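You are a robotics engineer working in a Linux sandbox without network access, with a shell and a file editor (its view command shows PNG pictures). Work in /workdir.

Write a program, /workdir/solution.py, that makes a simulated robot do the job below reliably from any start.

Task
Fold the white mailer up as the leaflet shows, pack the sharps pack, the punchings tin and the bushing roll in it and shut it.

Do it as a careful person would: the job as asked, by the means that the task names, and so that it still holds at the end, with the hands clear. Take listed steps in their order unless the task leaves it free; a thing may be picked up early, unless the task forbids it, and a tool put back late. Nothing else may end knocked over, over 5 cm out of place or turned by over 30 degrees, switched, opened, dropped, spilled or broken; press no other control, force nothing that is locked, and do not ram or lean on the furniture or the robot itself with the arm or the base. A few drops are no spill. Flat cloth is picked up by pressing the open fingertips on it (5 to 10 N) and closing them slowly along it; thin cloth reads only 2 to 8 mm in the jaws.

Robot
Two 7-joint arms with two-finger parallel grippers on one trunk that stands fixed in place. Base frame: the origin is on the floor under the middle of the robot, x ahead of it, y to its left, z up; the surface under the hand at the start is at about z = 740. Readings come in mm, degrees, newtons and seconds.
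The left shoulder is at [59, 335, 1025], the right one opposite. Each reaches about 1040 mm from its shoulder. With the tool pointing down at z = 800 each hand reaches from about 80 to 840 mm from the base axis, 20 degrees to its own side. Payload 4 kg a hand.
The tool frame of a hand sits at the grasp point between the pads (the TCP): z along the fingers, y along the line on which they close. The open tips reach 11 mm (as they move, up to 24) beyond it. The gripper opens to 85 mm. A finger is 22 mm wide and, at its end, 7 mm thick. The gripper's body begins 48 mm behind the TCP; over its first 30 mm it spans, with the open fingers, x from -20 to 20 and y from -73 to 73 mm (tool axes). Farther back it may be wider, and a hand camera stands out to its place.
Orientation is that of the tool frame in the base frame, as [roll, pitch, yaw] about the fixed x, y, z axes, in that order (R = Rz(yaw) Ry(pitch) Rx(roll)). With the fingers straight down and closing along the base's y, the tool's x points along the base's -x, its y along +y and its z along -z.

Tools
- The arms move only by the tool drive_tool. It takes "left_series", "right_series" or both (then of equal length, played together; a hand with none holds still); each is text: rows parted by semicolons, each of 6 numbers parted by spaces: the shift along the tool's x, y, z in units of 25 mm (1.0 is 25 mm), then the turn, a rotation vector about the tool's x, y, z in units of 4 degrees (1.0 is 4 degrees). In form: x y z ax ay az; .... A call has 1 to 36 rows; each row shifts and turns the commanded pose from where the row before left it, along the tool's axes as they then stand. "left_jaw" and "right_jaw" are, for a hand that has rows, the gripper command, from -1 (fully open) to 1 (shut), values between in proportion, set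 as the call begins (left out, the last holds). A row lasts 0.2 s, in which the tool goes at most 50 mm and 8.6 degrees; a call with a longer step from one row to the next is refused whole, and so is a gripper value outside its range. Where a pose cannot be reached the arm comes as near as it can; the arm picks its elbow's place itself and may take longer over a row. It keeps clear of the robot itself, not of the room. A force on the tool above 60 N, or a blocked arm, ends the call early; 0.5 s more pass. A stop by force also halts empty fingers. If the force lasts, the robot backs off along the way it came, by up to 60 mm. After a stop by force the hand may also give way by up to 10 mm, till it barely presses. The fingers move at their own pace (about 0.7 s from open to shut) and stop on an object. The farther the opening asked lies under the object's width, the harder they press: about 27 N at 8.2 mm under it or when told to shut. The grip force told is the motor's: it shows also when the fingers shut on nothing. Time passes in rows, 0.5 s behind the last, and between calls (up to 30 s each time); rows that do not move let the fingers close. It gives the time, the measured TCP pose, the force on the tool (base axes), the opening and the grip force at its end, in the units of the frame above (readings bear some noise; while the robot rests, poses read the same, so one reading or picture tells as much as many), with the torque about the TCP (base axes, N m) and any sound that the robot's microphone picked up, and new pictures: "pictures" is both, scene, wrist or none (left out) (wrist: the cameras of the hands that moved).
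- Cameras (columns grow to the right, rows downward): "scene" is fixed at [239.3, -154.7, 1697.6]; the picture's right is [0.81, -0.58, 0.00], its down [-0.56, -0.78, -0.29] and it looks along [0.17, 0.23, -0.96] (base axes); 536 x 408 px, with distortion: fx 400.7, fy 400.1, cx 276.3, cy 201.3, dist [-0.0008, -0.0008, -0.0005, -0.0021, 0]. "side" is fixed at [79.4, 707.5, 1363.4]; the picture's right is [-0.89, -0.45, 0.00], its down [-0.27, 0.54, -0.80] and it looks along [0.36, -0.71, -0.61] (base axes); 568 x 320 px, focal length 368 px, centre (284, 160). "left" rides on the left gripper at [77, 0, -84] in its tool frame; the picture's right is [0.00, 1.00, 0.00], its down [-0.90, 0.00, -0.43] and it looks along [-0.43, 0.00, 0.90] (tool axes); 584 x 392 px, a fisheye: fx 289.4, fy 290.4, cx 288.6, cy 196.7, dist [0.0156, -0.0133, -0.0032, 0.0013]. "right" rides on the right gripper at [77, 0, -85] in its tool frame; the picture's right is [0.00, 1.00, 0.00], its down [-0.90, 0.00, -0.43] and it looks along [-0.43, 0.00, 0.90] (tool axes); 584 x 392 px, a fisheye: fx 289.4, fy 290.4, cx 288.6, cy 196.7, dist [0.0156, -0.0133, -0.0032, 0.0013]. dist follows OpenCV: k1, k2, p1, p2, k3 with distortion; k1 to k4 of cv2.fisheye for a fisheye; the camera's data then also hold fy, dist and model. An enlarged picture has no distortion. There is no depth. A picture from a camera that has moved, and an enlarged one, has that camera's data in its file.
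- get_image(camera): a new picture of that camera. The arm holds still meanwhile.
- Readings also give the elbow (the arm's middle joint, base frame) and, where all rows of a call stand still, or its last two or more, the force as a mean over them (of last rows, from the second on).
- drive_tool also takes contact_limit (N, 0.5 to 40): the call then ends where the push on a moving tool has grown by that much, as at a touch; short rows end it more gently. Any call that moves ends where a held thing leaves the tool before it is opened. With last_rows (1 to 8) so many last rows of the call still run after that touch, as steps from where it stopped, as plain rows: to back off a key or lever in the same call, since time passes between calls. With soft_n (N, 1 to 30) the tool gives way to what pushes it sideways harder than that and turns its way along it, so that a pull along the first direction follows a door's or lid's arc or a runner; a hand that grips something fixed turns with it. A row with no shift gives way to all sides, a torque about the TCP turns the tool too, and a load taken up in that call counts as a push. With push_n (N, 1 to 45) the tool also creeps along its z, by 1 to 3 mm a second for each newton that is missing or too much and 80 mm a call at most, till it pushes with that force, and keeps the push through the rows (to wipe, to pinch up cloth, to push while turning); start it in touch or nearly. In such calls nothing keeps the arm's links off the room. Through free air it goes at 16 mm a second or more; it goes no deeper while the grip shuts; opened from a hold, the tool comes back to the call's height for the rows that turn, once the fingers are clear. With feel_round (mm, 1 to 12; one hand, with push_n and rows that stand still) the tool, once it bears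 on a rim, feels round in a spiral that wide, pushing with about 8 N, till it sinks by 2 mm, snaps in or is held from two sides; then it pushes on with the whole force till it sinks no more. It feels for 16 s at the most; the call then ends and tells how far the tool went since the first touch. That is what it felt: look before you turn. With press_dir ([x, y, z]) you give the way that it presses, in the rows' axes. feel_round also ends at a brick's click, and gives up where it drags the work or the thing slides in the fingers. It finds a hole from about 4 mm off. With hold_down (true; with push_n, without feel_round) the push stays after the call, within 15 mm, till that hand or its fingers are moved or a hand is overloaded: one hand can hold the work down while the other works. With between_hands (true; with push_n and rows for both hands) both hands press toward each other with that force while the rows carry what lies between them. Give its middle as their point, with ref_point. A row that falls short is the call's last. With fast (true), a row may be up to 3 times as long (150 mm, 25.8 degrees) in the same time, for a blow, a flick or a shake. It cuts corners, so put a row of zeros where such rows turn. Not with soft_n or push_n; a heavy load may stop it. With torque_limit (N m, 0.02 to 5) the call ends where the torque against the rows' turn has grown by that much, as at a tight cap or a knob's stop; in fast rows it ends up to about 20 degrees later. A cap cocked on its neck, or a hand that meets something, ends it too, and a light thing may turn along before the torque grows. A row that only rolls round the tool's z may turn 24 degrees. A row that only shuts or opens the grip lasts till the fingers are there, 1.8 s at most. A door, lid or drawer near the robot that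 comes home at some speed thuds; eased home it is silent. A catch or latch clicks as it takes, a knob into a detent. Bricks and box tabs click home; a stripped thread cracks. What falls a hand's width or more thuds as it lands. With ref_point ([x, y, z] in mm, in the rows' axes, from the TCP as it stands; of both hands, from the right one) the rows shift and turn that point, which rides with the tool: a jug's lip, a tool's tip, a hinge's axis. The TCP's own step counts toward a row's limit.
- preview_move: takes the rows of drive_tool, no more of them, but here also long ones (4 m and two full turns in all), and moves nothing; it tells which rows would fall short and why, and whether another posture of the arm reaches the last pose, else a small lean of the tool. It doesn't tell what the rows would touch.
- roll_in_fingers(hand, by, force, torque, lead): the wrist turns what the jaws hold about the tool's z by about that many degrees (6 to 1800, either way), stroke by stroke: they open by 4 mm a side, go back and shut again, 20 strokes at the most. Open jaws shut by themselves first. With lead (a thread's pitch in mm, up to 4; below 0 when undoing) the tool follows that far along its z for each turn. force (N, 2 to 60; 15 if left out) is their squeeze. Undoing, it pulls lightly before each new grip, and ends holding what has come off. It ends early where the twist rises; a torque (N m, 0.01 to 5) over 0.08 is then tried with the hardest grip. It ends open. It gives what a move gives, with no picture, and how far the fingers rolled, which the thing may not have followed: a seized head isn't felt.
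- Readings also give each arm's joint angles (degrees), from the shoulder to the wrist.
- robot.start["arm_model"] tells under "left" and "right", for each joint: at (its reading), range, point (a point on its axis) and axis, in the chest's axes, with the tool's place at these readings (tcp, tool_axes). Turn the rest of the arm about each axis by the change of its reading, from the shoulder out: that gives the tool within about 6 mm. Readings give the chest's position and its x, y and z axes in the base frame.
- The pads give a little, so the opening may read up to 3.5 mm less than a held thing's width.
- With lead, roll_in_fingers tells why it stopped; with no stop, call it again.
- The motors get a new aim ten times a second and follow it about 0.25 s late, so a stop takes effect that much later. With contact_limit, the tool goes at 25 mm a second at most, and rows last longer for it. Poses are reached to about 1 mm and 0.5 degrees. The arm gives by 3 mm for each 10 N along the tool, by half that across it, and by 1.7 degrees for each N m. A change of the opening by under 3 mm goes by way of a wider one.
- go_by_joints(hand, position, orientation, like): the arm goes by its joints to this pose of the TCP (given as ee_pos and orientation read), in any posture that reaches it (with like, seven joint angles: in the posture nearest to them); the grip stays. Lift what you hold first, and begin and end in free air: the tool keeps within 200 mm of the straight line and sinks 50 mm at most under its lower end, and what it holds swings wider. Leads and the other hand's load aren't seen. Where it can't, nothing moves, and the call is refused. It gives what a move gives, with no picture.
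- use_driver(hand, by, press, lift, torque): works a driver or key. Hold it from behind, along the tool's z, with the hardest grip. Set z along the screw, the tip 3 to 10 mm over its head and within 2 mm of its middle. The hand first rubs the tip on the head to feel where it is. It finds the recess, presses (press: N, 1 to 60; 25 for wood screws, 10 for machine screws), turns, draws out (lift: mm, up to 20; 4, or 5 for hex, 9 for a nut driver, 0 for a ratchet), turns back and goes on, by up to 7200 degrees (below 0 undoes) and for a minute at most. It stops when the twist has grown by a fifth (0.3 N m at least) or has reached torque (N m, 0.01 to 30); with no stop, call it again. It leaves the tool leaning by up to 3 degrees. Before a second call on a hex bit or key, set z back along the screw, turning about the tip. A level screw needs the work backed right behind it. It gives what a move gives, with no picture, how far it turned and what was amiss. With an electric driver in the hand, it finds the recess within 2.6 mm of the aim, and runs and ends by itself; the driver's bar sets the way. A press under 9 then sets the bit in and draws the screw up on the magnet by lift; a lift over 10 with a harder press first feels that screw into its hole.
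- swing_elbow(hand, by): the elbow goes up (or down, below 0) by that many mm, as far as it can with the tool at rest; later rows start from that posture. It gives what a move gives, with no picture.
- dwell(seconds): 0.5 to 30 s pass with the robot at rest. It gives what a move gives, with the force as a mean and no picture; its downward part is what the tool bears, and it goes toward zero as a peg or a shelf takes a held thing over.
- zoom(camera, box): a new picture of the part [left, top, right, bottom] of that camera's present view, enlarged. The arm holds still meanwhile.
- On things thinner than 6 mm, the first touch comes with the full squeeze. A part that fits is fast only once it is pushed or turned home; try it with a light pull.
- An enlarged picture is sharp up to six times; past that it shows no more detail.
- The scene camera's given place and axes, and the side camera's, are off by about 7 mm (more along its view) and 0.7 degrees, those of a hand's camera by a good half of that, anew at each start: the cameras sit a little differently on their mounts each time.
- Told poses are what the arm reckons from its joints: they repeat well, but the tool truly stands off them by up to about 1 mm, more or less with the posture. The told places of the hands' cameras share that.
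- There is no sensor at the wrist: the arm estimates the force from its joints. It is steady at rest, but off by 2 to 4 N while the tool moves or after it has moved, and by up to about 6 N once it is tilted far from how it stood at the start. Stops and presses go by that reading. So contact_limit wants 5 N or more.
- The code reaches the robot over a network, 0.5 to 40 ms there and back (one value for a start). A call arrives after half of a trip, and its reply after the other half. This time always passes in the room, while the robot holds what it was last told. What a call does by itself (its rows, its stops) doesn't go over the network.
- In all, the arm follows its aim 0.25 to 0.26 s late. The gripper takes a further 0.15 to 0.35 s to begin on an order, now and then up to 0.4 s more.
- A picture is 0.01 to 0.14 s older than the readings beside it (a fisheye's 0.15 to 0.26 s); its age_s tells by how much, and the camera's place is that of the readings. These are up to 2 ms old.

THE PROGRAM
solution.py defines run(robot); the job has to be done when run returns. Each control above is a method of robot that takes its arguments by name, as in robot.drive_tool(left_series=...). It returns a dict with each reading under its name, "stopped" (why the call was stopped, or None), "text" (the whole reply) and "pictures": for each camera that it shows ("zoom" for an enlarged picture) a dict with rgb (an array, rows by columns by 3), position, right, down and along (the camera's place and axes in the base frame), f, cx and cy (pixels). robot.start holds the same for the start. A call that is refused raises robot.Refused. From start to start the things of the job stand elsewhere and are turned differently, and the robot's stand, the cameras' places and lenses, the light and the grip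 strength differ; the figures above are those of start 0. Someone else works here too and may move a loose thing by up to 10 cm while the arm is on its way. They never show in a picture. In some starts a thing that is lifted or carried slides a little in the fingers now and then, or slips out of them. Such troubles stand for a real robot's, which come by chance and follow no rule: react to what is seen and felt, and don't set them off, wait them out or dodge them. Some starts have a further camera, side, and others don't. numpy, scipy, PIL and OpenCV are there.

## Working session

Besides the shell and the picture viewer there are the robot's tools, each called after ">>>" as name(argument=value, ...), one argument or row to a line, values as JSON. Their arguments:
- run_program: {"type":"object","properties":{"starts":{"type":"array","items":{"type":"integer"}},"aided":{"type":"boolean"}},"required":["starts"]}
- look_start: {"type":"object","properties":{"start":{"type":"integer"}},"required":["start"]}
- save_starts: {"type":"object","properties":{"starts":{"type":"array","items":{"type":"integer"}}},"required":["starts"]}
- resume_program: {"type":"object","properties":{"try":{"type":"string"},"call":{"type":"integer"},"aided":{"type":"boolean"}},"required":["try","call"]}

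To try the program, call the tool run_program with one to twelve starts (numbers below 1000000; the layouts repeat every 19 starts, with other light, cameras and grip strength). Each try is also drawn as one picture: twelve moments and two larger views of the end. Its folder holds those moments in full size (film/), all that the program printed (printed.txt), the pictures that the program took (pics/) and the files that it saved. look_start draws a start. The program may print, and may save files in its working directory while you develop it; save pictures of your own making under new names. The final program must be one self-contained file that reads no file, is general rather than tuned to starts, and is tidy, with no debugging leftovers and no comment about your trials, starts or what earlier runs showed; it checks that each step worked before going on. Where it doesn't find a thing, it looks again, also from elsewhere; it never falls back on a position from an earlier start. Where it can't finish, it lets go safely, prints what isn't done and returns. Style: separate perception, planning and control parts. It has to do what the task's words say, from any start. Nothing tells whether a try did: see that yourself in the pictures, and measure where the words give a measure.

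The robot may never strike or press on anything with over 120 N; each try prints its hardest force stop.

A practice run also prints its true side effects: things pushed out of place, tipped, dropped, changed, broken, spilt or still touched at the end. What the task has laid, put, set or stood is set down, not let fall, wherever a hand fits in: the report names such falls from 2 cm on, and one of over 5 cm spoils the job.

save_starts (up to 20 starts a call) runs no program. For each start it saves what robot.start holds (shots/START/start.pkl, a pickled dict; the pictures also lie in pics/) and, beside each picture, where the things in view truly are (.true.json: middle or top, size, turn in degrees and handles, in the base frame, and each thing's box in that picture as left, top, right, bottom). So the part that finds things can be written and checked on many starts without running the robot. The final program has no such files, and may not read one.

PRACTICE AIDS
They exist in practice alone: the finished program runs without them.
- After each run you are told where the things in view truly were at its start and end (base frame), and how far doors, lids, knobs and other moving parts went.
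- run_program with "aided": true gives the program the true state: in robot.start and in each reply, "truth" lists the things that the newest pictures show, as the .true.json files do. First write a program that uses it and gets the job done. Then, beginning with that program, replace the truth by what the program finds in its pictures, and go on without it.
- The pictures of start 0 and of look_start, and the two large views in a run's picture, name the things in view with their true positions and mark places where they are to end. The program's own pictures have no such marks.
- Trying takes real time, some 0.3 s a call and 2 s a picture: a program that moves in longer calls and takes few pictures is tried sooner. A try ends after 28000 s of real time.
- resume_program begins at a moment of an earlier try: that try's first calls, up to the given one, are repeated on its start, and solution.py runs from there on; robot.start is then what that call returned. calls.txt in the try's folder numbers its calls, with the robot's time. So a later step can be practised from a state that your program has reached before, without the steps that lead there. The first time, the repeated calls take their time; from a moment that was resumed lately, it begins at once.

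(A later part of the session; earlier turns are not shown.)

```bash
cd /workdir && cat src/c_planning.py
```

```text
# ---------------------------------------------------------------------------------------------
# Planning
# ---------------------------------------------------------------------------------------------

Pose = namedtuple("Pose", "position axes")

TIP = vec(0, 0, 24)                # the middle of the shut fingertips, in the tool's frame
FINGER_X, FINGER_Y = 11.0, 7.0     # a fingertip's half width and its thickness
HOVER = 4.0                        # a pressing finger starts this far over the card
GRIP_HEIGHT = 4.0                  # of the fingertips over the foot of a gripped item
LID_OPENING = 46.0                 # less than the tuck flap's length, so that it cannot slip out
SQUARE_YAW = -90.0                 # the lid points away from the robot
NOTCH = vec(144, 60.4, 0)          # between an ear's end and a side of the flat blank
GATE = vec(190, -30)               # beside the box and in front of its open lid

# The open gripper fits only into the middle of the box: each item is set down there, and those
# that would be in the next one's way are then pushed in a direction, up to a distance.
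BERTHS = {PACK: Spot(vec(0, 2), 180.0), TIN: Spot(vec(-20, -18), 270.0), ROLL: Spot(vec(22, -16), 270.0)}
PUSHES = {PACK: (vec(0, 1), 33.0), TIN: (vec(-1, 0), 49.0)}


def tool(camera, lean=0.0, toward=0.0):
    """Tool axes: fingers down, the camera at one azimuth, the wrist leaning toward another."""
    return turn(lean * heading(toward + 90)) @ turn(camera * EZ) @ np.diag([1.0, -1, -1])


def edgewise(along, outward, slant):
    """Tool axes with the pads parallel to a flap, the wrist `slant` off its crease's direction."""
    z = -(along * cos(slant) + outward * sin(slant))
    x = along * sin(slant) - outward * cos(slant)
    return np.column_stack([x, np.cross(z, x), z])


def lowest_tip(axes):
    """The point of the shut fingertips that meets a level surface first."""
    return TIP - vec(FINGER_X, FINGER_Y, 0) * np.clip(20 * axes[2], -1, 1)


def shifted(pose, shift):
    return Pose(pose.position + shift, pose.axes)


def backed(pose, distance):
    return shifted(pose, -distance * pose.axes[:, 2])


def raised(pose, height):
    return shifted(pose, height * EZ)


def wrist_roll(hand, pose):
    """Roughly the last joint's angle: 0 with the camera turned away from the shoulder."""
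    return wrap(azimuth_of(pose.axes[:, 0]) - azimuth_of(pose.position - shoulder(hand)))


class Plan:
    """Paths for the work on one side of the mailer; the left side is the right one mirrored.
    The hand of that side works while the other holds the mailer down."""

    def __init__(self, mailer, side):
        self.mailer, self.side, self.sign = mailer, side, SIDES[side]
        self.axes = mailer.axes @ np.diag([self.sign, 1, 1])

    def pose(self, point, axes, ref=TIP):
        """The pose that puts the tool's point `ref` at this point of the mailer's frame."""
        axes = self.axes @ axes
        position = self.mailer.origin + self.axes @ vec(*point) - axes @ ref
        return Pose(position, axes @ np.diag([1, self.sign, 1]))

    def local(self, spot):
        x, y, _ = self.mailer.to_local([*spot.xy, 0])
        return Spot(vec(self.sign * x, y), self.sign * (spot.yaw - self.mailer["yaw"]))

    def cramped(self, pose):
        """Whether the wrist would come so near the shoulder that the elbow can hardly bend enough."""
        return norm(backed(pose, WRIST).position - shoulder(self.side)) < 245

    # Looking and holding

    def standby(self):
        """Clear of the mailer, with all of it in the hand's camera."""
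        return self.pose((190, -30, 110), tool(180, 42))

    def way_to_standby(self, pose):
        """First up, from over the box forward past the lid's wings, then out to the hand's own side."""
        x, y, z = (pose.position + pose.axes @ TIP - self.mailer.origin) @ self.axes
        forward = GATE[1] - y if abs(x) < WING_X and GATE[1] < y < FLOOR_Y else 0
        out, up = max(140 - x, 0), max(90 - z, 0)
        shifts = (0, 0, up), (0, forward, up), (out, forward, up)
        return [shifted(pose, self.axes @ shift) for shift in shifts] + [self.standby()]

    def viewpoints(self):
        """Far apart and turned against each other, so that the camera's errors show."""
        return [self.pose((125, -50, 110), tool(95, 10)), self.pose((125, 200, 110), tool(180, 10)),
                self.pose((125, 170, 110), tool(262, 10)), self.standby()]

    def over_side(self):
        return self.pose((170, 15, 70), tool(265))

    def hold(self, place):
        """The other hand's pose just over a place, its opening and the force with which it presses."""
        if place == "on the far side wall":
            point = (-FLOOR_X - HALF_CARD, 0, WALL + 2 * HALF_CARD + HOVER)
            return self.pose(point, tool(180, 16, 180), vec(-4, 0, tip_depth(70))), 70, self.axes @ vec(4, 0, -30)
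        xy, axes, bias = {"behind the front wall": ((0, 15), tool(90, 30, 120), -4 * EY),
                          "on the lid": ((-25, 185), tool(90, 25, 180), 4 * EX),
                          "out of the back wall's way": ((-10, -32), tool(-85, 17, -90), 0),
                          "on the floor": ((-25, 0), tool(0, 30, 180), 0)}[place]
        return self.pose((*xy, 2 * HALF_CARD + HOVER), axes, lowest_tip(axes)), 0, self.axes @ (bias - 36 * EZ)

    # Front and back wall

    def edge_lift(self, hinge, outward, length, top, axes, ref, push):
        """A fingertip bears on a flat panel's edge and carries it up round the crease.
        Gives the way there, the stroke and the way off."""
        def at(radius, height):
            return self.pose(vec(*hinge, height) + radius * heading(outward), axes, ref)

        stroke = [at(length + 6, -0.5), at(length, -0.9), at(length - push, -1.8)]
        stroke += [at((length - push) * cos(a), (length - push / 3) * sin(a)) for a in range(4, top + 1, 4)]
        return [at(length + 7, 40), at(length + 7, 8)], stroke, [at(length + 5, length * sin(top) - 3)]

    def front_lift(self, push):
        return self.edge_lift((25, -FLOOR_Y), -90, WALL, 64, tool(270), TIP - FINGER_X * EX, push)

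    def wing_lift(self, push):
        return self.edge_lift((WING_X, 188), 0, WING, 76, tool(180), TIP + FINGER_X * EX, push)

    def front_overfold(self, top):
        """A fingertip goes under the lifted front wall and bends it far inward, so that it
        springs back to upright. Gives the way in and the way out."""
        def at(out, height):
            return self.pose((25, -FLOOR_Y - out, height), tool(270), TIP - FINGER_X * EX)

        def on_wall(a):
            return at(47 * cos(a) + HALF_CARD * sin(a), 47 * sin(a) + HALF_CARD * (1 - cos(a)))

        under = min(self.mailer["front wall"], 27)
        way_in = [at(64, 70), at(63, WALL * sin(under) - 12)]
        way_in += [at(53 * cos(a), WALL * sin(a) - 11) for a in np.linspace(under, 90, 8)]
        way_in += [on_wall(a) for a in np.linspace(99, top, 9)]
        return way_in, [on_wall(a) for a in (120, 100, 80, 70)] + [at(41, 80)]

    def wing_handle(self, wing, back, lid):
        """The jaws on the lid's wing, at these folds of the wing, the back wall and the lid."""
        point, axes = vec(104, 173, HALF_CARD), edgewise(EY, EX, 80)
        for name, angle in (("right lid wing", wing), ("lid", lid), ("back wall", back)):
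            panel = PANELS[name]
            rotation = turn(angle * panel.axis)
            point, axes = panel.hinge + rotation @ (point - panel.hinge), rotation @ axes
        return self.pose(point, axes)

    def back_overfold(self, top):
        """Held by its wing, the lid levers the back wall up and far inward, then back to upright."""
        back, lid = self.mailer["back wall"], self.mailer["lid"]
        wing = 48 if back < 15 else self.mailer[f"{self.side} lid wing"]
        way_in = [self.wing_handle(wing * min(1, 1.25 * (1 - t)), back + t * (90 - back), lid)
                  for t in np.linspace(0, 1, 2 + int(abs(90 - back) / 6.5))]
        way_in += [self.wing_handle(0, a, min(lid, 0.97 * (90 - a))) for a in np.linspace(96, top, 13)]
        return way_in, [self.wing_handle(0, 90 + 48 * t, -32 - 18 * t) for t in np.linspace(1, 0, 7)]

    # Ears and wings: one finger sweeps the flap round, then the jaws crease it against its panel.

    @staticmethod
    def crease_opening(angle):
        return 30 * np.tan(np.radians(180 - angle)) + 2 * HALF_CARD

    def ear_fold(self, end, opening, top):
        """Gives the way there, the sweep, the pose for creasing and the way off."""
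        t, axes, height = 1 if end == "back" else -1, tool(180, 15), 28
        if end == "back" or self.cramped(self.pose((126, -124, height), axes)):
            axes, height = tool(180, 66), 38       # from the side, under the lid's wing

        def at(out, inward, up=0.0, width=opening):
            point = (EAR_X + out, t * (FLOOR_Y - inward + width / 2), height + up)
            return self.pose(point, axes, vec(FINGER_X, 0, tip_depth(width)))

        way_there = [at(110, -48, 70), at(70, -48, 10), at(36, -48)]
        sweep = [at(*p) for p in ((37, -19), (38, -2), (31, 12), (22, 20), (10, 25), (1, 27), (-10, 28), (-30, 30))]
        gap = self.crease_opening(top)
        return way_there, sweep, at(-30, gap - HALF_CARD, 0, gap), [at(-28, 32), at(25, 33), at(80, 30, 60)]

    def lid_frame(self, tilt):
        """The lid's hinge, its direction and its inner normal, tilted forward from upright."""
        back = self.mailer["back wall"]
        hinge = vec(0, FLOOR_Y + WALL * cos(back), HALF_CARD + WALL * sin(back))
        return hinge, vec(0, -sin(tilt), cos(tilt)), vec(0, -cos(tilt), -sin(tilt))

    @property
    def lid_tilt(self):
        return self.mailer["back wall"] + self.mailer["lid"] - 90

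    def wing_grip(self, angle, tilt):
        hinge, along, normal = self.lid_frame(tilt)
        outward = EX * cos(angle) + normal * sin(angle)
        return self.pose(hinge + WING_X * EX + 68 * along + 26 * outward, edgewise(along, outward, 50))

    def wing_fold(self, opening, top):
        """Gives the way there, the sweep, the pose for creasing and the way off."""
        hinge, along, normal = self.lid_frame(self.lid_tilt + 3)
        axes = edgewise(along, EX, 50)

        def at(out, inward, width=opening):
            point = hinge + (WING_X + out) * EX + 70 * along + (inward - width / 2) * normal
            return self.pose(point, axes, vec(FINGER_X, 0, tip_depth(width)))

        sweep = [at(*p) for p in ((20, 25), (10, 29), (0, 30), (-12, 28), (-30, 26))]
        gap = self.crease_opening(top)
        return [at(70, 50), at(55, 25)], sweep, at(-30, gap - HALF_CARD, gap), [at(-28, 32), at(-10, 34), at(70, 34)]

    def tuck_grip(self, angle, tilt):
        hinge, along, normal = self.lid_frame(tilt)
        outward = along * cos(angle) + normal * sin(angle)
        return self.pose(hinge + LID * along + 34 * outward + 12 * EX, edgewise(outward, EX, 60))

    # Side walls

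    def inner_finger(self, point, lean=0.0, opening=0.0, behind_pad=0.0, across=0.0):
        """Places the tip of the finger nearer the box's middle, with the jaws across the wall."""
        ref = vec(across, opening / 2 + behind_pad, tip_depth(opening))
        return self.pose(point, tool(270, lean), ref)

    def shoulder_lift(self, push):
        """Lifts the outer wall by the step in its edge; lifted by its end, only the inner wall
        would bend. Gives the way there, the stroke and the way off."""
        def at(*point):
            return self.inner_finger(point, behind_pad=FINGER_Y, across=-FINGER_X)

        step, radius = FLOOR_X + WALL, WALL - push
        stroke = [at(160, -62, -0.5), at(158, -53, -0.7), at(step, -53, -0.9), at(step - push, -53, -1.8)]
        stroke += [at(FLOOR_X + radius * cos(a), -53, (WALL - 3) * sin(a)) for a in range(4, 53, 4)]
        way_off = [at(138, -62, 39), at(150, -85, 44), at(190, -85, 80), self.over_side()]
        return [self.over_side(), at(160, -65, 40), at(160, -65, 8)], stroke, way_off

    @staticmethod
    def on_inner_wall(outer, rolled, radius):
        """A point on the inner wall's face, with the outer wall up and the rest rolled this far."""
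        def along(angle):
            return vec(cos(angle), 0, sin(angle))

        return (vec(FLOOR_X, 0, HALF_CARD) + WALL * along(outer) + WALL_TOP * along(outer + rolled / 2)
                + radius * along(outer + rolled) + HALF_CARD * along(outer + rolled - 90))

    def side_raise(self):
        """The shut fingers go under the lifted side and bend it up farther."""
        def at(point, lean=45):
            return self.inner_finger(point, lean, behind_pad=FINGER_Y)

        start = np.clip(self.mailer[f"{self.side} outer wall"], 13, 20)
        arc = [self.on_inner_wall(a, 0, INNER_WALL) - (10, 0, 13) for a in np.linspace(start, 66, 7)]
        way_there = [at((225, 0, 70)), at((224, 0, arc[0][2] + 8)), at((212, 0, arc[0][2] - 3))]
        return way_there, [at(p) for p in arc], [at(self.on_inner_wall(a, 0, 35), 40) for a in (60, 45)]

    def side_roll(self, opening):
        """The open jaws stand the side up and roll its inner wall over the ears, to level."""
        keys = [(35, 0, 30), (45, 0, 26), (60, 0, 26), (75, 0, 26), (90, 0, 26), (90, 15, 26),
                (90, 30, 26), (90, 45, 26), (90, 55, 30), (90, 65, 35), (90, 72, 40)]
        path = [self.inner_finger(self.on_inner_wall(*key), 30, opening, FINGER_Y) for key in keys]
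        return path + [self.inner_finger(self.on_inner_wall(90, rolled, 35), lean, opening)
                       for rolled, lean in ((82, 28), (92, 28), (100, 24))]

    def side_regrip(self, opening):
        """The open jaws take a rolled side that has sprung out and stand it up again."""
        start = self.mailer[f"{self.side} outer wall"]
        path = [self.inner_finger(self.on_inner_wall(outer, 100, 35), 114 - outer, opening)
                for outer in np.linspace(np.clip(start, 45, 85), 90, 6)]
        return [backed(path[0], 50)] + path

    def side_close(self):
        """Openings and poses at which the jaws, astride the wall, close its two halves."""
        stages = []
        for rolled, lean in ((112, 16), (124, 8), (136, 2), (148, 0)):
            point = self.on_inner_wall(90, rolled, 36)
            opening = (FLOOR_X + HALF_CARD - point[0]) / cos(lean)
            stages.append((opening, self.inner_finger(point - EX, lean, opening)))
        return stages + [(23, self.astride(23, 24))]

    def astride(self, opening, height):
        return self.inner_finger((FLOOR_X + HALF_CARD - opening, 0, height), 0, opening)

    def over_tabs(self):
        return self.pose((88.5, 0, WALL + 2 * HALF_CARD + HOVER), tool(270))

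    # Packing

    def grasp(self, spot, height, width):
        """Fingertips this high on both sides of a local spot, the camera toward its yaw."""
        return self.pose((*spot.xy, height), tool(spot.yaw), vec(0, 0, tip_depth(width)))

    def gate(self, camera, height, width):
        return self.grasp(Spot(GATE, camera), height, width)

    def way_to_gate(self, spot, camera, height, width):
        aside = Spot(vec(max(spot.xy[0], GATE[0]), spot.xy[1]), spot.yaw)
        return [self.grasp(spot, height, width), self.grasp(aside, height, width), self.gate(camera, height, width)]

    def way_into_box(self, berth, width):
        """From the gate over the side wall, in front of the lid's wing, to over the berth."""
        places = GATE, vec(berth.xy[0], GATE[1]), berth.xy
        return [self.grasp(Spot(xy, berth.yaw), 74, width) for xy in places]

    def obstacles(self, desk, spots):
        """The items, the desk's borders and the open box, as blocks at local spots."""
        borders = [(Item("case", None, 2000, 400, 30), Spot(vec(0, desk.right - 205), 0)),
                   (Item("room's wall", None, 400, 2000, 300), Spot(vec(desk.far + 385, 0), 0))]
        borders += [(Item("leaning leaflet", None, 400, 1000, height), Spot(vec(desk.far + setback, desk.leaflet_end + 495), 0))
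                    for height, setback in ((60, 200), (300, 245))]
        blocks = [(block, self.local(spot)) for block, spot in borders + list(spots.items())]
        if self.mailer["back wall"] > 45:
            blocks.append((Item("lid", None, 170, 110, 230), Spot(vec(0, 125), 0)))
            for s in (-1, 1):
                blocks += [(Item("wall", None, 190, 3, 61), Spot(vec(0, s * 62), 0)),
                           (Item("wall", None, 10, 124, 61), Spot(vec(s * 90, 0), 0)),
                           (Item("wing", None, 8, 40, 155), Spot(vec(s * 81, 62), 0))]
        return blocks

    @staticmethod
    def gripper_room(spot, opening, blocks):
        """The least distance between the blocks and a gripper that reaches down at a local spot."""
        parts = [(80, 0, 105, 20), (-40, 0, 105, 16), (0, 0, 100, 42)]
        for s in (-1, 1):
            parts += [(55, 30 * s, 160, 25), (0, s * (opening / 2 + 18), 50, 13), (0, s * (opening / 2 + 9), 25, 10)]
            parts += [(x, s * (opening / 2 + 5), 0, 6) for x in (-6, 6)]
        parts = np.array(parts)
        xy = spot.xy + parts[:, :2] @ turn(spot.yaw * EZ)[:2, :2].T
        return min(np.min((item_distance(block, place, xy) - parts[:, 3])[parts[:, 2] < block.height])
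                   for block, place in blocks)

    def choose_grasp(self, item, spot, blocks, liked):
        """The local spot and the opening with which the item is best taken, and the room there."""
        middle = azimuth_of(spot.xy - shoulder(self.side)[:2]) + 55      # keeps the wrist off its stop
        turns = range(-80, 91, 10) if item.length == item.width else [wrap(spot.yaw - middle, 180)]
        options = []
        for azimuth in np.add(middle, turns):
            for spare in (7, 14, 24):
                grasp = self.local(Spot(spot.xy, azimuth))
                room = self.gripper_room(grasp, item.width + spare, blocks)
                merit = min(room, spare / 2) - 0.01 * abs(wrap(grasp.yaw - liked))
                options.append((merit, grasp, item.width + spare, room))
        return max(options, key=lambda option: option[0])[1:]

    def choose_berth(self, item, blocks):
        """The local spot nearest to the item's own at which the gripper can set it down, or None."""
        liked = BERTHS[item]
        for xy in sorted(grid((-26, 27), (-26, 33), 2).reshape(-1, 2), key=lambda xy: norm(xy - liked.xy)):
            berth = Spot(xy, liked.yaw)
            rooms = [item_gap(item, berth, block, place) for block, place in blocks]
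            if min(*rooms, self.gripper_room(berth, item.width + 6, blocks)) > 1:
                return berth
        return None

    def shortfall(self, item, spot):
        """How far an item in the box has yet to slide, so that the next finds room."""
        way, goal = PUSHES.get(item, (vec(0, 0), 0))
        return goal - way @ self.local(spot).xy

    def push(self, item, spot):
        """The shut fingers, leaning away from the other hand, slide an item in the box aside.
        Gives the way there, the pose behind the item and the stroke with the way off."""
        way, place = PUSHES[item][0], self.local(spot)
        behind = np.max((place.xy - item_rim(item, place)) @ way) + np.abs(way) @ (FINGER_Y, FINGER_X)

        def at(travel, height):
            return self.pose((*(place.xy + (travel - behind) * way), height), tool(270, 12))

        travel = self.shortfall(item, spot)
        return [self.gate(270, 90, 0), at(-5, 90)], at(-5, 13), [at(travel, 13), at(travel - 6, 15), at(travel - 6, 90)]

    # Lid

    def lid_finger(self, point, which, pitch=0.0):
        """Places the tip of the front (-1) or the rear (1) finger, the wrist pitched forward."""
        ref = vec(-FINGER_X, which * (LID_OPENING + FINGER_Y) / 2, tip_depth(LID_OPENING))
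        return self.pose(point, turn(pitch * EX) @ tool(180, 25), ref)

    def astride_lid(self, tilt, tuck, radius=30.0):
        """The front finger on the tuck flap, this far from its crease, and the rear one on or
        over the lid. The pose allows for how the arm gives under the flap's spring."""
        hinge, along, _ = self.lid_frame(tilt)
        _, flap, inward = self.lid_frame(tilt + tuck)
        pitch = max(tilt - np.degrees(np.arccos((radius * sin(tuck) + 2 * HALF_CARD) / LID_OPENING)), -15)
        off_card = HALF_CARD + FINGER_Y / 2 * abs(cos(tilt + tuck - pitch))
        give = (tuck - 50) * vec(0, 0.09, -0.02)
        return self.lid_finger(hinge + LID * along + radius * flap - off_card * inward + give, -1, pitch)

    def lid_close(self, clearance):
        """The jaws bring the lid over, bend its flap till that clears the front wall by this much
        and lead it in. Gives the way there and the stroke."""
        span = 2 * FLOOR_Y + WALL * (cos(self.mailer["front wall"]) + cos(self.mailer["back wall"]))
        reach = span - 2 * HALF_CARD - clearance
        tuck = np.clip(np.degrees(np.arccos((reach ** 2 - LID ** 2 - TUCK ** 2) / (2 * LID * TUCK))), 105, 120)
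        keys = [*np.linspace((min(self.lid_tilt - 10, 35), 50), (48, 60), 12), (52, 75), (53, 92),
                (54, tuck), (63, tuck), (70, tuck - 4), (74, tuck - 8, 24)]
        stroke = [self.astride_lid(*key) for key in keys]
        return [shifted(stroke[0], 160 * self.axes[:, 0]), stroke[0]], stroke

    def lid_press(self):
        """The rear finger presses the tucked lid level, the front one clear of the box.
        Gives the stroke and the way off."""
        def at(aside, height):
            return self.lid_finger((aside, LID_OPENING - FLOOR_Y - 11, height), 1)

        return [at(0, 76), at(0, WALL)], [at(0, 190), at(130, 190)]


def item_rim(item, spot):
    """Points round an item's footprint."""
    angles = np.arange(0, 360, 15)
    rim = np.column_stack([cos(angles), sin(angles)])
    if item.length > item.width:
        rim /= np.abs(rim).max(axis=1, keepdims=True)
    return spot.xy + (rim * (item.length / 2, item.width / 2)) @ turn(spot.yaw * EZ)[:2, :2].T


def item_gap(item, spot, thing, place):
    return item_distance(thing, place, item_rim(item, spot)).min()


def blank_route(mailer, goal, desk):
    """States along which the flat blank slides to the goal within the desk's bounds."""
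    swing = np.clip(wrap(goal["yaw"] - mailer["yaw"]), -110, 110)
    route = []
    for t in np.linspace(0, 1, 4 + int(abs(swing) / 4)):
        state = mailer.but({key: (1 - t) * mailer[key] + t * goal[key] for key in "xy"})
        state["yaw"] = mailer["yaw"] + t * swing
        corners = np.vstack(state.outlines())[:, :2]
        inward = (np.maximum(vec(desk.near - 70, desk.right + 5) - corners.min(axis=0), 0)
                  + np.minimum(vec(desk.far - 5, desk.left + 10) - corners.max(axis=0), 0))
        route.append(state.but({"x": state["x"] + inward[0], "y": state["y"] + inward[1]}))
    return [mailer] + route


def working_room(route, item, spot):
    """How far an item is from the sliding blank, and from the fingers that will work round it."""
    rim = item_rim(item, spot)
    room = min(-depth_in(outline[:, :2], rim).max() - 6 for state in route[1::2] + route[-1:]
               for outline in state.outlines())
    for signs in Cage(route[:1] + route[-1:]).signs.values():
        for state in route:
            room = min(room, item_distance(item, spot, state.to_base((NOTCH + 18) * signs)[:2]) - 20)
    for x, y, radius in ((165, -73, 22), (148, 188, 22), (140, 130, 32), (222, 0, 20), (25, -135, 20)):
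        for s in (-1, 1):
            room = min(room, item_distance(item, spot, route[-1].to_base([s * x, y, 0])[:2]) - radius)
    return room


def work_place(mailer, desk, spots):
    """Where the blank is best folded: square to the robot, in reach, with room round it."""
    x = min(max(405, desk.near + 122), desk.far - 295)
    highest = min(desk.left - 245, 175)
    options = [mailer.but({"x": x, "y": y, "yaw": SQUARE_YAW}) for y in highest - np.arange(0, 150, 10)]

    def merit(state):
        rooms = [working_room([state], item, spot) for item, spot in spots.items()]
        return min(rooms + [30]) - 0.05 * abs(state["y"] - 100)

    return max(options, key=merit)


def parking_spot(item, route, desk, spots):
    """A free place for an item that lies in the blank's way."""
    def merit(spot):
        rooms = [item_gap(item, spot, thing, place) - 15 for thing, place in spots.items() if thing is not item]
        return min(rooms + [working_room(route, item, spot), 25]) - 0.02 * norm(spot.xy - spots[item].xy)

    cells = grid((desk.near + 70, min(desk.far - 70, 680)), (desk.right + 65, route[-1]["y"] - 200), 25)
    return max((Spot(xy, 0.0) for xy in cells.reshape(-1, 2)), key=merit)


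class Cage:
    """Both hands' shut fingers in diagonally opposite notches of the flat blank. They are chosen
    so that along a route the hands keep to their own sides and the wrists off their stops."""

    def __init__(self, route):
        signs = max((vec(x, y, 0) for x in (1, -1) for y in (-1, 1)),
                    key=lambda signs: min(-(state.axes @ (NOTCH * signs))[1] for state in route))
        self.signs = {hand: s * signs for hand, s in SIDES.items()}
        self.camera = dict.fromkeys(SIDES, 0)      # 0 toward the blank's middle, 180 away from it
        for hand in SIDES:
            if any(abs(wrist_roll(hand, self.pose(state, hand, 0))) > 158 for state in route):
                self.camera[hand] = 180

    def pose(self, state, hand, gap, height=0.0):
        """The fingers between an ear and a side, this far from both edges."""
        signs, camera = self.signs[hand], self.camera[hand]
        lean = np.clip((norm(state.to_base(NOTCH * signs)[:2] - shoulder(hand)[:2]) - 670) / 5, 0, 15)
        inward = 90 + 90 * signs[0]
        point = (NOTCH + (gap, gap + FINGER_Y, 0)) * signs + height * EZ
        return Plan(state, "right").pose(point, tool(inward + camera, lean, inward), TIP + FINGER_X * heading(camera))

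    def paths(self, states, gap, height=0.0):
        return {hand: [self.pose(state, hand, gap, height) for state in states] for hand in SIDES}


def lookouts(mailer, desk):
    """Poses from which the right hand's camera sees the desk, or clears the fixed cameras' view."""
    places = [(desk.far - 130, desk.right + 110), (max(desk.near + 100, 340), desk.right + 60),
              (mailer["x"], mailer["y"] - 150), (mailer["x"] + 150, mailer["y"] - 220)]
    return [Pose(vec(x, y, TABLE_Z + 230), tool(90)) for x, y in places]
```

```bash
cd /workdir && cat src/d_control.py; cat dev/wrap.py; cat dev/ed.py; cat dev/sum.sh
```

```text
# ---------------------------------------------------------------------------------------------
# Control
# ---------------------------------------------------------------------------------------------


class Trouble(Exception):
    """A step did not work."""


class Slipped(Trouble):
    """What the fingers held has left them."""


def swing_between(hand, a, b):
    """The turn from one pose to another. In a half turn the camera passes on the side away from
    the shoulder, where the wrist has no stop."""
    swing = rotvec_of(a.axes.T @ b.axes)
    if norm(swing) > 150 and abs(wrist_roll(hand, Pose(a.position, a.axes @ turn(swing / 2)))) > 90:
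        return swing * (1 - 360 / norm(swing))
    return swing


def interpolate(paths, step):
    """Splits the hands' paths into equally many rows of at most this length and 8 degrees."""
    rows = {hand: [] for hand in paths}
    for k in range(1, max(len(path) for path in paths.values())):
        legs = {}
        for hand, path in paths.items():
            a, b = path[min(k - 1, len(path) - 1)], path[min(k, len(path) - 1)]
            legs[hand] = a, b.position - a.position, swing_between(hand, a, b)
        count = int(np.ceil(max(max(norm(shift) / step, norm(swing) / 8, 1) for _, shift, swing in legs.values())))
        for hand, (a, shift, swing) in legs.items():
            rows[hand] += [Pose(a.position + t * shift, a.axes @ turn(t * swing))
                           for t in np.arange(1, count + 1) / count]
    return rows


def series_text(poses):
    rows = [(*(a.axes.T @ (b.position - a.position) / 25), *(rotvec_of(a.axes.T @ b.axes) / 4))
            for a, b in zip(poses, poses[1:])]
    return ";".join(" ".join(f"{value:.5f}" for value in row) for row in rows)


class Hands:
    """Moves the arms through absolute poses and keeps track of what they were last told."""

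    STIFFNESS = vec(1.5, 1.5, 2.6)                    # N/mm at the fingertips
    POSTURE = [-10, 30, -40, 85, 18, 72, 55]          # elbow up, wrist in the middle of its range

    def __init__(self, robot):
        self.robot, self.reading = robot, robot.start
        self.aim = {hand: self.pose(hand) for hand in SIDES}
        self.opening = {hand: self.width(hand) for hand in SIDES}
        self.trail = {hand: [] for hand in SIDES}     # the way back to where the hand was last clear
        self.pressing = {}                            # the pose from which a hand began to press
        self.clicks = 0

    def pose(self, hand):
        axes = Rotation.from_euler("xyz", self.reading[f"{hand}_orientation"], degrees=True).as_matrix()
        return Pose(vec(*self.reading[f"{hand}_ee_pos"]), axes)

    def force(self, hand):
        return vec(*self.reading[f"{hand}_contact_force"])

    def width(self, hand):
        return self.reading[f"{hand}_width"]

    def note(self, reading):
        self.reading = reading
        self.clicks += reading["text"].count("click")

    def take_posture(self, hand, pose):
        orientation = Rotation.from_matrix(pose.axes).as_euler("xyz", degrees=True)
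        self.note(self.robot.go_by_joints(hand=hand, position=pose.position.tolist(),
                                          orientation=orientation.tolist(), like=self.POSTURE))
        self.aim[hand] = self.pose(hand)
        self.mark_clear(hand)

    def mark_clear(self, *hands):
        """These hands are free to rise: they need never back out farther than to here."""
        self.trail.update({hand: [] for hand in hands})

    def move(self, hand, path, opening=None, **options):
        return self.move_together({hand: path}, {} if opening is None else {hand: opening}, **options)

    def move_together(self, paths, openings=None, step=40.0, touch=None, carrying=False):
        """Follows the paths at `step` mm a row. With `touch` (N) it ends at a touch and gives True."""
        self.opening.update(openings or {})
        rows = interpolate({hand: [self.aim[hand], *path] for hand, path in paths.items()}, step)
        while any(rows.values()):
            order = {f"{hand}_series": series_text([self.aim[hand], *poses[:36]]) for hand, poses in rows.items()}
            for hand, opening in (openings or {}).items():
                order[f"{hand}_jaw"] = float(np.clip(1 - opening / 42.5, -1, 1))
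            if touch:
                order["contact_limit"] = touch
            self.note(self.robot.drive_tool(**order))
            text = self.reading["text"]
            stopped = self.reading["stopped"] or text.partition("out of reach")[2].partition("\n")[0]
            row = re.search(r"row (\d+)", stopped)
            done = min(int(row.group(1)) if row else 36, *(len(poses) for poses in rows.values()))
            for hand, poses in rows.items():
                self.trail[hand] += [(self.opening[hand], pose) for pose in [self.aim[hand], *poses[:done - 1]]]
                self.aim[hand], rows[hand] = poses[done - 1], poses[done:]
            if not stopped:
                continue
            wanted, self.aim = self.aim, {hand: self.pose(hand) for hand in SIDES}
            if "held thing" in stopped:
                if carrying:
                    self.mark_clear(*paths)
                    raise Slipped("it slipped out of the fingers")
                self.move_together({hand: [pose] for hand, pose in wanted.items()}, openings, step=10)
            elif touch and self.reading["stopped"]:
                return True
            else:
                raise Trouble(f"an arm could not go on ({stopped.strip(', ')})")
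        return False

    def grip(self, hand, opening):
        """Sets the jaws, waits for them and gives the opening that they reach."""
        self.move(hand, [self.aim[hand]] * 2, opening)
        return self.width(hand)

    def wait(self, seconds):
        self.note(self.robot.dwell(seconds=seconds))

    def press(self, hand, push):
        """From just over a surface, bears on it with this force and stays so."""
        self.pressing[hand], free = self.aim[hand], self.force(hand)
        self.move(hand, [raised(self.aim[hand], push[2] / self.STIFFNESS[2] - HOVER)], step=6)
        for _ in range(3):
            excess = self.force(hand) - free + push
            if np.all(np.abs(excess) < (1.5, 1.5, 4)):
                break
            self.move(hand, [shifted(self.aim[hand], np.clip(excess / self.STIFFNESS, -8, 8))], step=6)
        if self.force(hand)[2] - free[2] < -0.4 * push[2]:
            raise Trouble("the pressing finger found nothing under it")

    def lift_off(self, *hands):
        paths = {hand: [self.pressing.pop(hand)] for hand in hands if hand in self.pressing}
        if paths:
            self.move_together(paths, step=8)

    def back_out(self, hand):
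        """Goes back the way that the hand came, with the jaws as they were on it."""
        self.pressing.pop(hand, None)
        for opening, stretch in groupby(self.trail[hand][::-1], key=lambda entry: entry[0]):
            self.grip(hand, opening)
            self.move(hand, [pose for _, pose in stretch])
        self.mark_clear(hand)



# ======== DEV WRAPPER ========
import pickle, time, traceback
np.set_printoptions(precision=1, suppress=True, linewidth=200)
_LOG = open('log.txt', 'w')
_print = print
def log(*a): _print(*a, file=_LOG, flush=True)
def print(*a): log('PRINT', *a)
SH = {'x':'x','y':'y','yaw':'yaw','front wall':'F','back wall':'B','lid':'lid','tuck flap':'tuck','left front ear':'LFe','left back ear':'LBe','right front ear':'RFe','right back ear':'RBe',
 'left outer wall':'Lo','left wall top':'Lt','left inner wall':'Li','right outer wall':'Ro','right wall top':'Rt','right inner wall':'Ri','left lid wing':'Lw','right lid wing':'Rw'}
class Count:
    def __init__(s, r): s._r=r; s.n=0; s.start=r.start; s.Refused=r.Refused; s.T={}; s.fresh={}; s.t=0; s.calls=open('moves.txt','w')
    def __getattr__(s, k):
        def f(**kw):
            s.n+=1; z=getattr(s._r,k)(**kw); s.t=z.get('time_s',s.t)
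            if k!='get_image': s.fresh={}
            for t in z.get('truth',[]): s.T[t['name']]=t; s.fresh[t['name']]=t
            if k!='get_image':
                extra=[l for l in z['text'].split('\n') if not l.startswith(('time_s','left_','right_','chest','left joints','right joints','stops so far'))]
                if extra and k=='drive_tool': log('  ',s.n,'!!',' | '.join(extra).replace('; the commanded pose is now the measured one','')[:200])
                m=JOB.mailer; o=[]
                for h in SIDES:
                    R=Rotation.from_euler('xyz',z[h+'_orientation'],degrees=True).as_matrix()
                    o.append('%s%s %s F%s w%.1f'%(h[0],'*' if h+'_series' in kw else ' ',m.to_local(z[h+'_ee_pos']+R@TIP),np.array(z[h+'_contact_force'])@m.axes,z[h+'_width']))
                _print(s.n,'%.0f'%s.t,k[:5],*o,file=s.calls,flush=True)
            return z
        return f
_vi=View.__init__
def _init(s,camera,picture,mount,table,reading):
    _vi(s,camera,picture,mount,table,reading); s.raw=(camera,{**s.lens,'table':table,'png':cv2.imencode('.png',picture['rgb'])[1]},{k:v for k,v in reading.items() if k not in('pictures','truth')})
View.__init__=_init
def true_state(T):
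    t={k:T['white mailer '+k]['now'] for k in SH if 'white mailer '+k in T}
    if 'white mailer' in T: m=T['white mailer']; t.update(x=m['centre'][0],y=m['centre'][1],yaw=m['yaw'])
    return t
def spy(name):
    g=getattr(Eyes,name)
    def f(s,views,*a,**k):
        mounts={c:m.copy() for c,m in s.mounts.items()}; r=g(s,views,*a,**k)
        plain=[dict(x) if isinstance(x,Mailer) else tuple(x) if isinstance(x,tuple) else x for x in a]
        if OPT.get('save',1): pickle.dump(dict(views=[v.raw for v in views],mounts=mounts,args=plain,kw=k,truth=dict(ROB.T),fresh=list(ROB.fresh),step=STEP),open('p%04d_%s_%s.pkl'%(ROB.n,name,a[0].name[:2] if isinstance(a[0],Item) else ''),'wb'))
        if isinstance(r,Fit):
            t=true_state(ROB.fresh); m=r.mailer
            e={k:wrap(m[k]-v) if k=='yaw' else m[k]-v for k,v in t.items()}
            show=[k for k in SH if k not in('x','y','yaw') and (abs(e.get(k,0))>4 or abs(m[k]-OLD.get(k,0))>4)]; OLD.update({k:m[k] for k in show})
            log('  ',ROB.n,name[:3],'%.2f/%d'%r[1:],vec(m['x'],m['y'],m['yaw']),'e',vec(*[e.get(k,np.nan) for k in('x','y','yaw')]) if t else '',*['%s=%.0f'%(SH[k],m[k])+('(%.0f)'%t[k] if k in t else '') for k in show])
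            bad={k:t[k] for k in e if abs(e[k])>(6 if k in('x','y') else 3 if k=='yaw' else 12)}
            if OPT.get('fix') and name=='follow' and (bad or not r.sound):
                log('   OVERRIDE',[SH[k] for k in bad]); r=Fit(m.but(t if set(bad)&{'x','y','yaw'} else bad),1.,999)
        else:
            t=ROB.T.get(a[0].name); log('  ',ROB.n,name,a[0].name,r and (r.xy,round(r.yaw)),'score %.2f'%SCORE[0],*(['e',r.xy-t['centre'][:2] if r else t['centre'],t.get('tilt')] if t else []))
        return r
    setattr(Eyes,name,f)
_find=Eyes.find; SCORE=[0]; OLD={}
def _f(*a,**k):
    r=_find(*a,**k); SCORE[0]=r[1]; return r
Eyes.find=staticmethod(_f)
for _n in ('follow','settle','find_near','find_on_desk'): spy(_n)
def _plain(x):
    if isinstance(x,Mailer): return ('@M',dict(x))
    if isinstance(x,tuple) and hasattr(x,'_fields'): return ('@N',type(x).__name__,[_plain(v) for v in x])
    if isinstance(x,dict): return ('@D',[(_plain(k),_plain(v)) for k,v in x.items()])
    if isinstance(x,(list,tuple)): return type(x)(_plain(v) for v in x)
    return x
def _back(x):
    if isinstance(x,tuple) and x and isinstance(x[0],str):
        if x[0]=='@M': return Mailer(x[1])
        if x[0]=='@N':
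            v=globals()[x[1]](*[_back(v) for v in x[2]]); return next(i for i in ITEMS if i.name==v.name) if x[1]=='Item' else v
        if x[0]=='@D': return {_back(k):_back(v) for k,v in x[1]}
    if isinstance(x,(list,tuple)): return type(x)(_back(v) for v in x)
    return x
def run(robot):
    global ROB,JOB,STEP
    ROB=Count(robot); first=0
    if OPT.get('from'): ROB.start={**robot.start,'pictures':{}}; z=_back(pickle.load(open(OPT['from'],'rb'))); ROB.start={**z['hands']['reading'],'pictures':{c:{'rgb':np.zeros((2,2,3))} for c in CAMERAS}}
    JOB=job=Job(ROB); parts=dict(job=job,hands=job.hands,eyes=job.eyes)
    if OPT.get('from'):
        ROB.n=z['n']; ROB.T=z['T']; first=z['next']
        for k,o in parts.items(): o.__dict__.update(z[k])
        if not job.eyes.tables: job.eyes.tables={c:vec(.15,.28,4.95) for c in CAMERAS}
    for i,(STEP,step) in list(enumerate(job.steps()))[first:OPT.get('to',99)+1]:
        t=time.process_time(); log('==',i,STEP)
        try: ok=job.attempt(STEP,step)
        except Exception: log(traceback.format_exc()); _print('crash'); return
        log('   ->',ok,'n',ROB.n,'t%.0f cpu%.0f'%(ROB.t,time.process_time()-t))
        if not ok: _print('Not done:',STEP); return
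        pickle.dump(_plain(dict(n=ROB.n,T=ROB.T,next=i+1,**{k:{a:v for a,v in o.__dict__.items() if a not in('robot','hands','eyes')} for k,o in parts.items()})),open('s%d.pkl'%i,'wb'))

A,B,C,D,E=['/workdir/src/%s.py'%n for n in ('a_geometry','b_perception','c_planning','d_control','e_job')]
def sub(f,a,b):
    s=open(f).read(); assert s.count(a)==1,(f,a,s.count(a)); open(f,'w').write(s.replace(a,b))
def between(f,a,b,new):
    s=open(f).read(); i=s.index(a); j=s.index(b,i); open(f,'w').write(s[:i]+new+s[j:])
# trouble summary: sum.sh RUNNUMBER
for d in /workdir/runs/$1_*; do echo "--- $(basename $d) $(tail -1 $d/log.txt) held:$(grep -c 'held thing' $d/log.txt) clicks:$(grep -c 'click' $d/log.txt) minsup:$(grep -oE 'fol [0-9.]+' $d/log.txt | sort | head -2 | cut -c5- | tr '\n' ' ')"; grep -E 'PRINT|OVERR|Error|!!|None' $d/log.txt | grep -v 'held thing\|click' | sed -E 's/ +/ /g' | cut -c1-170; done
```

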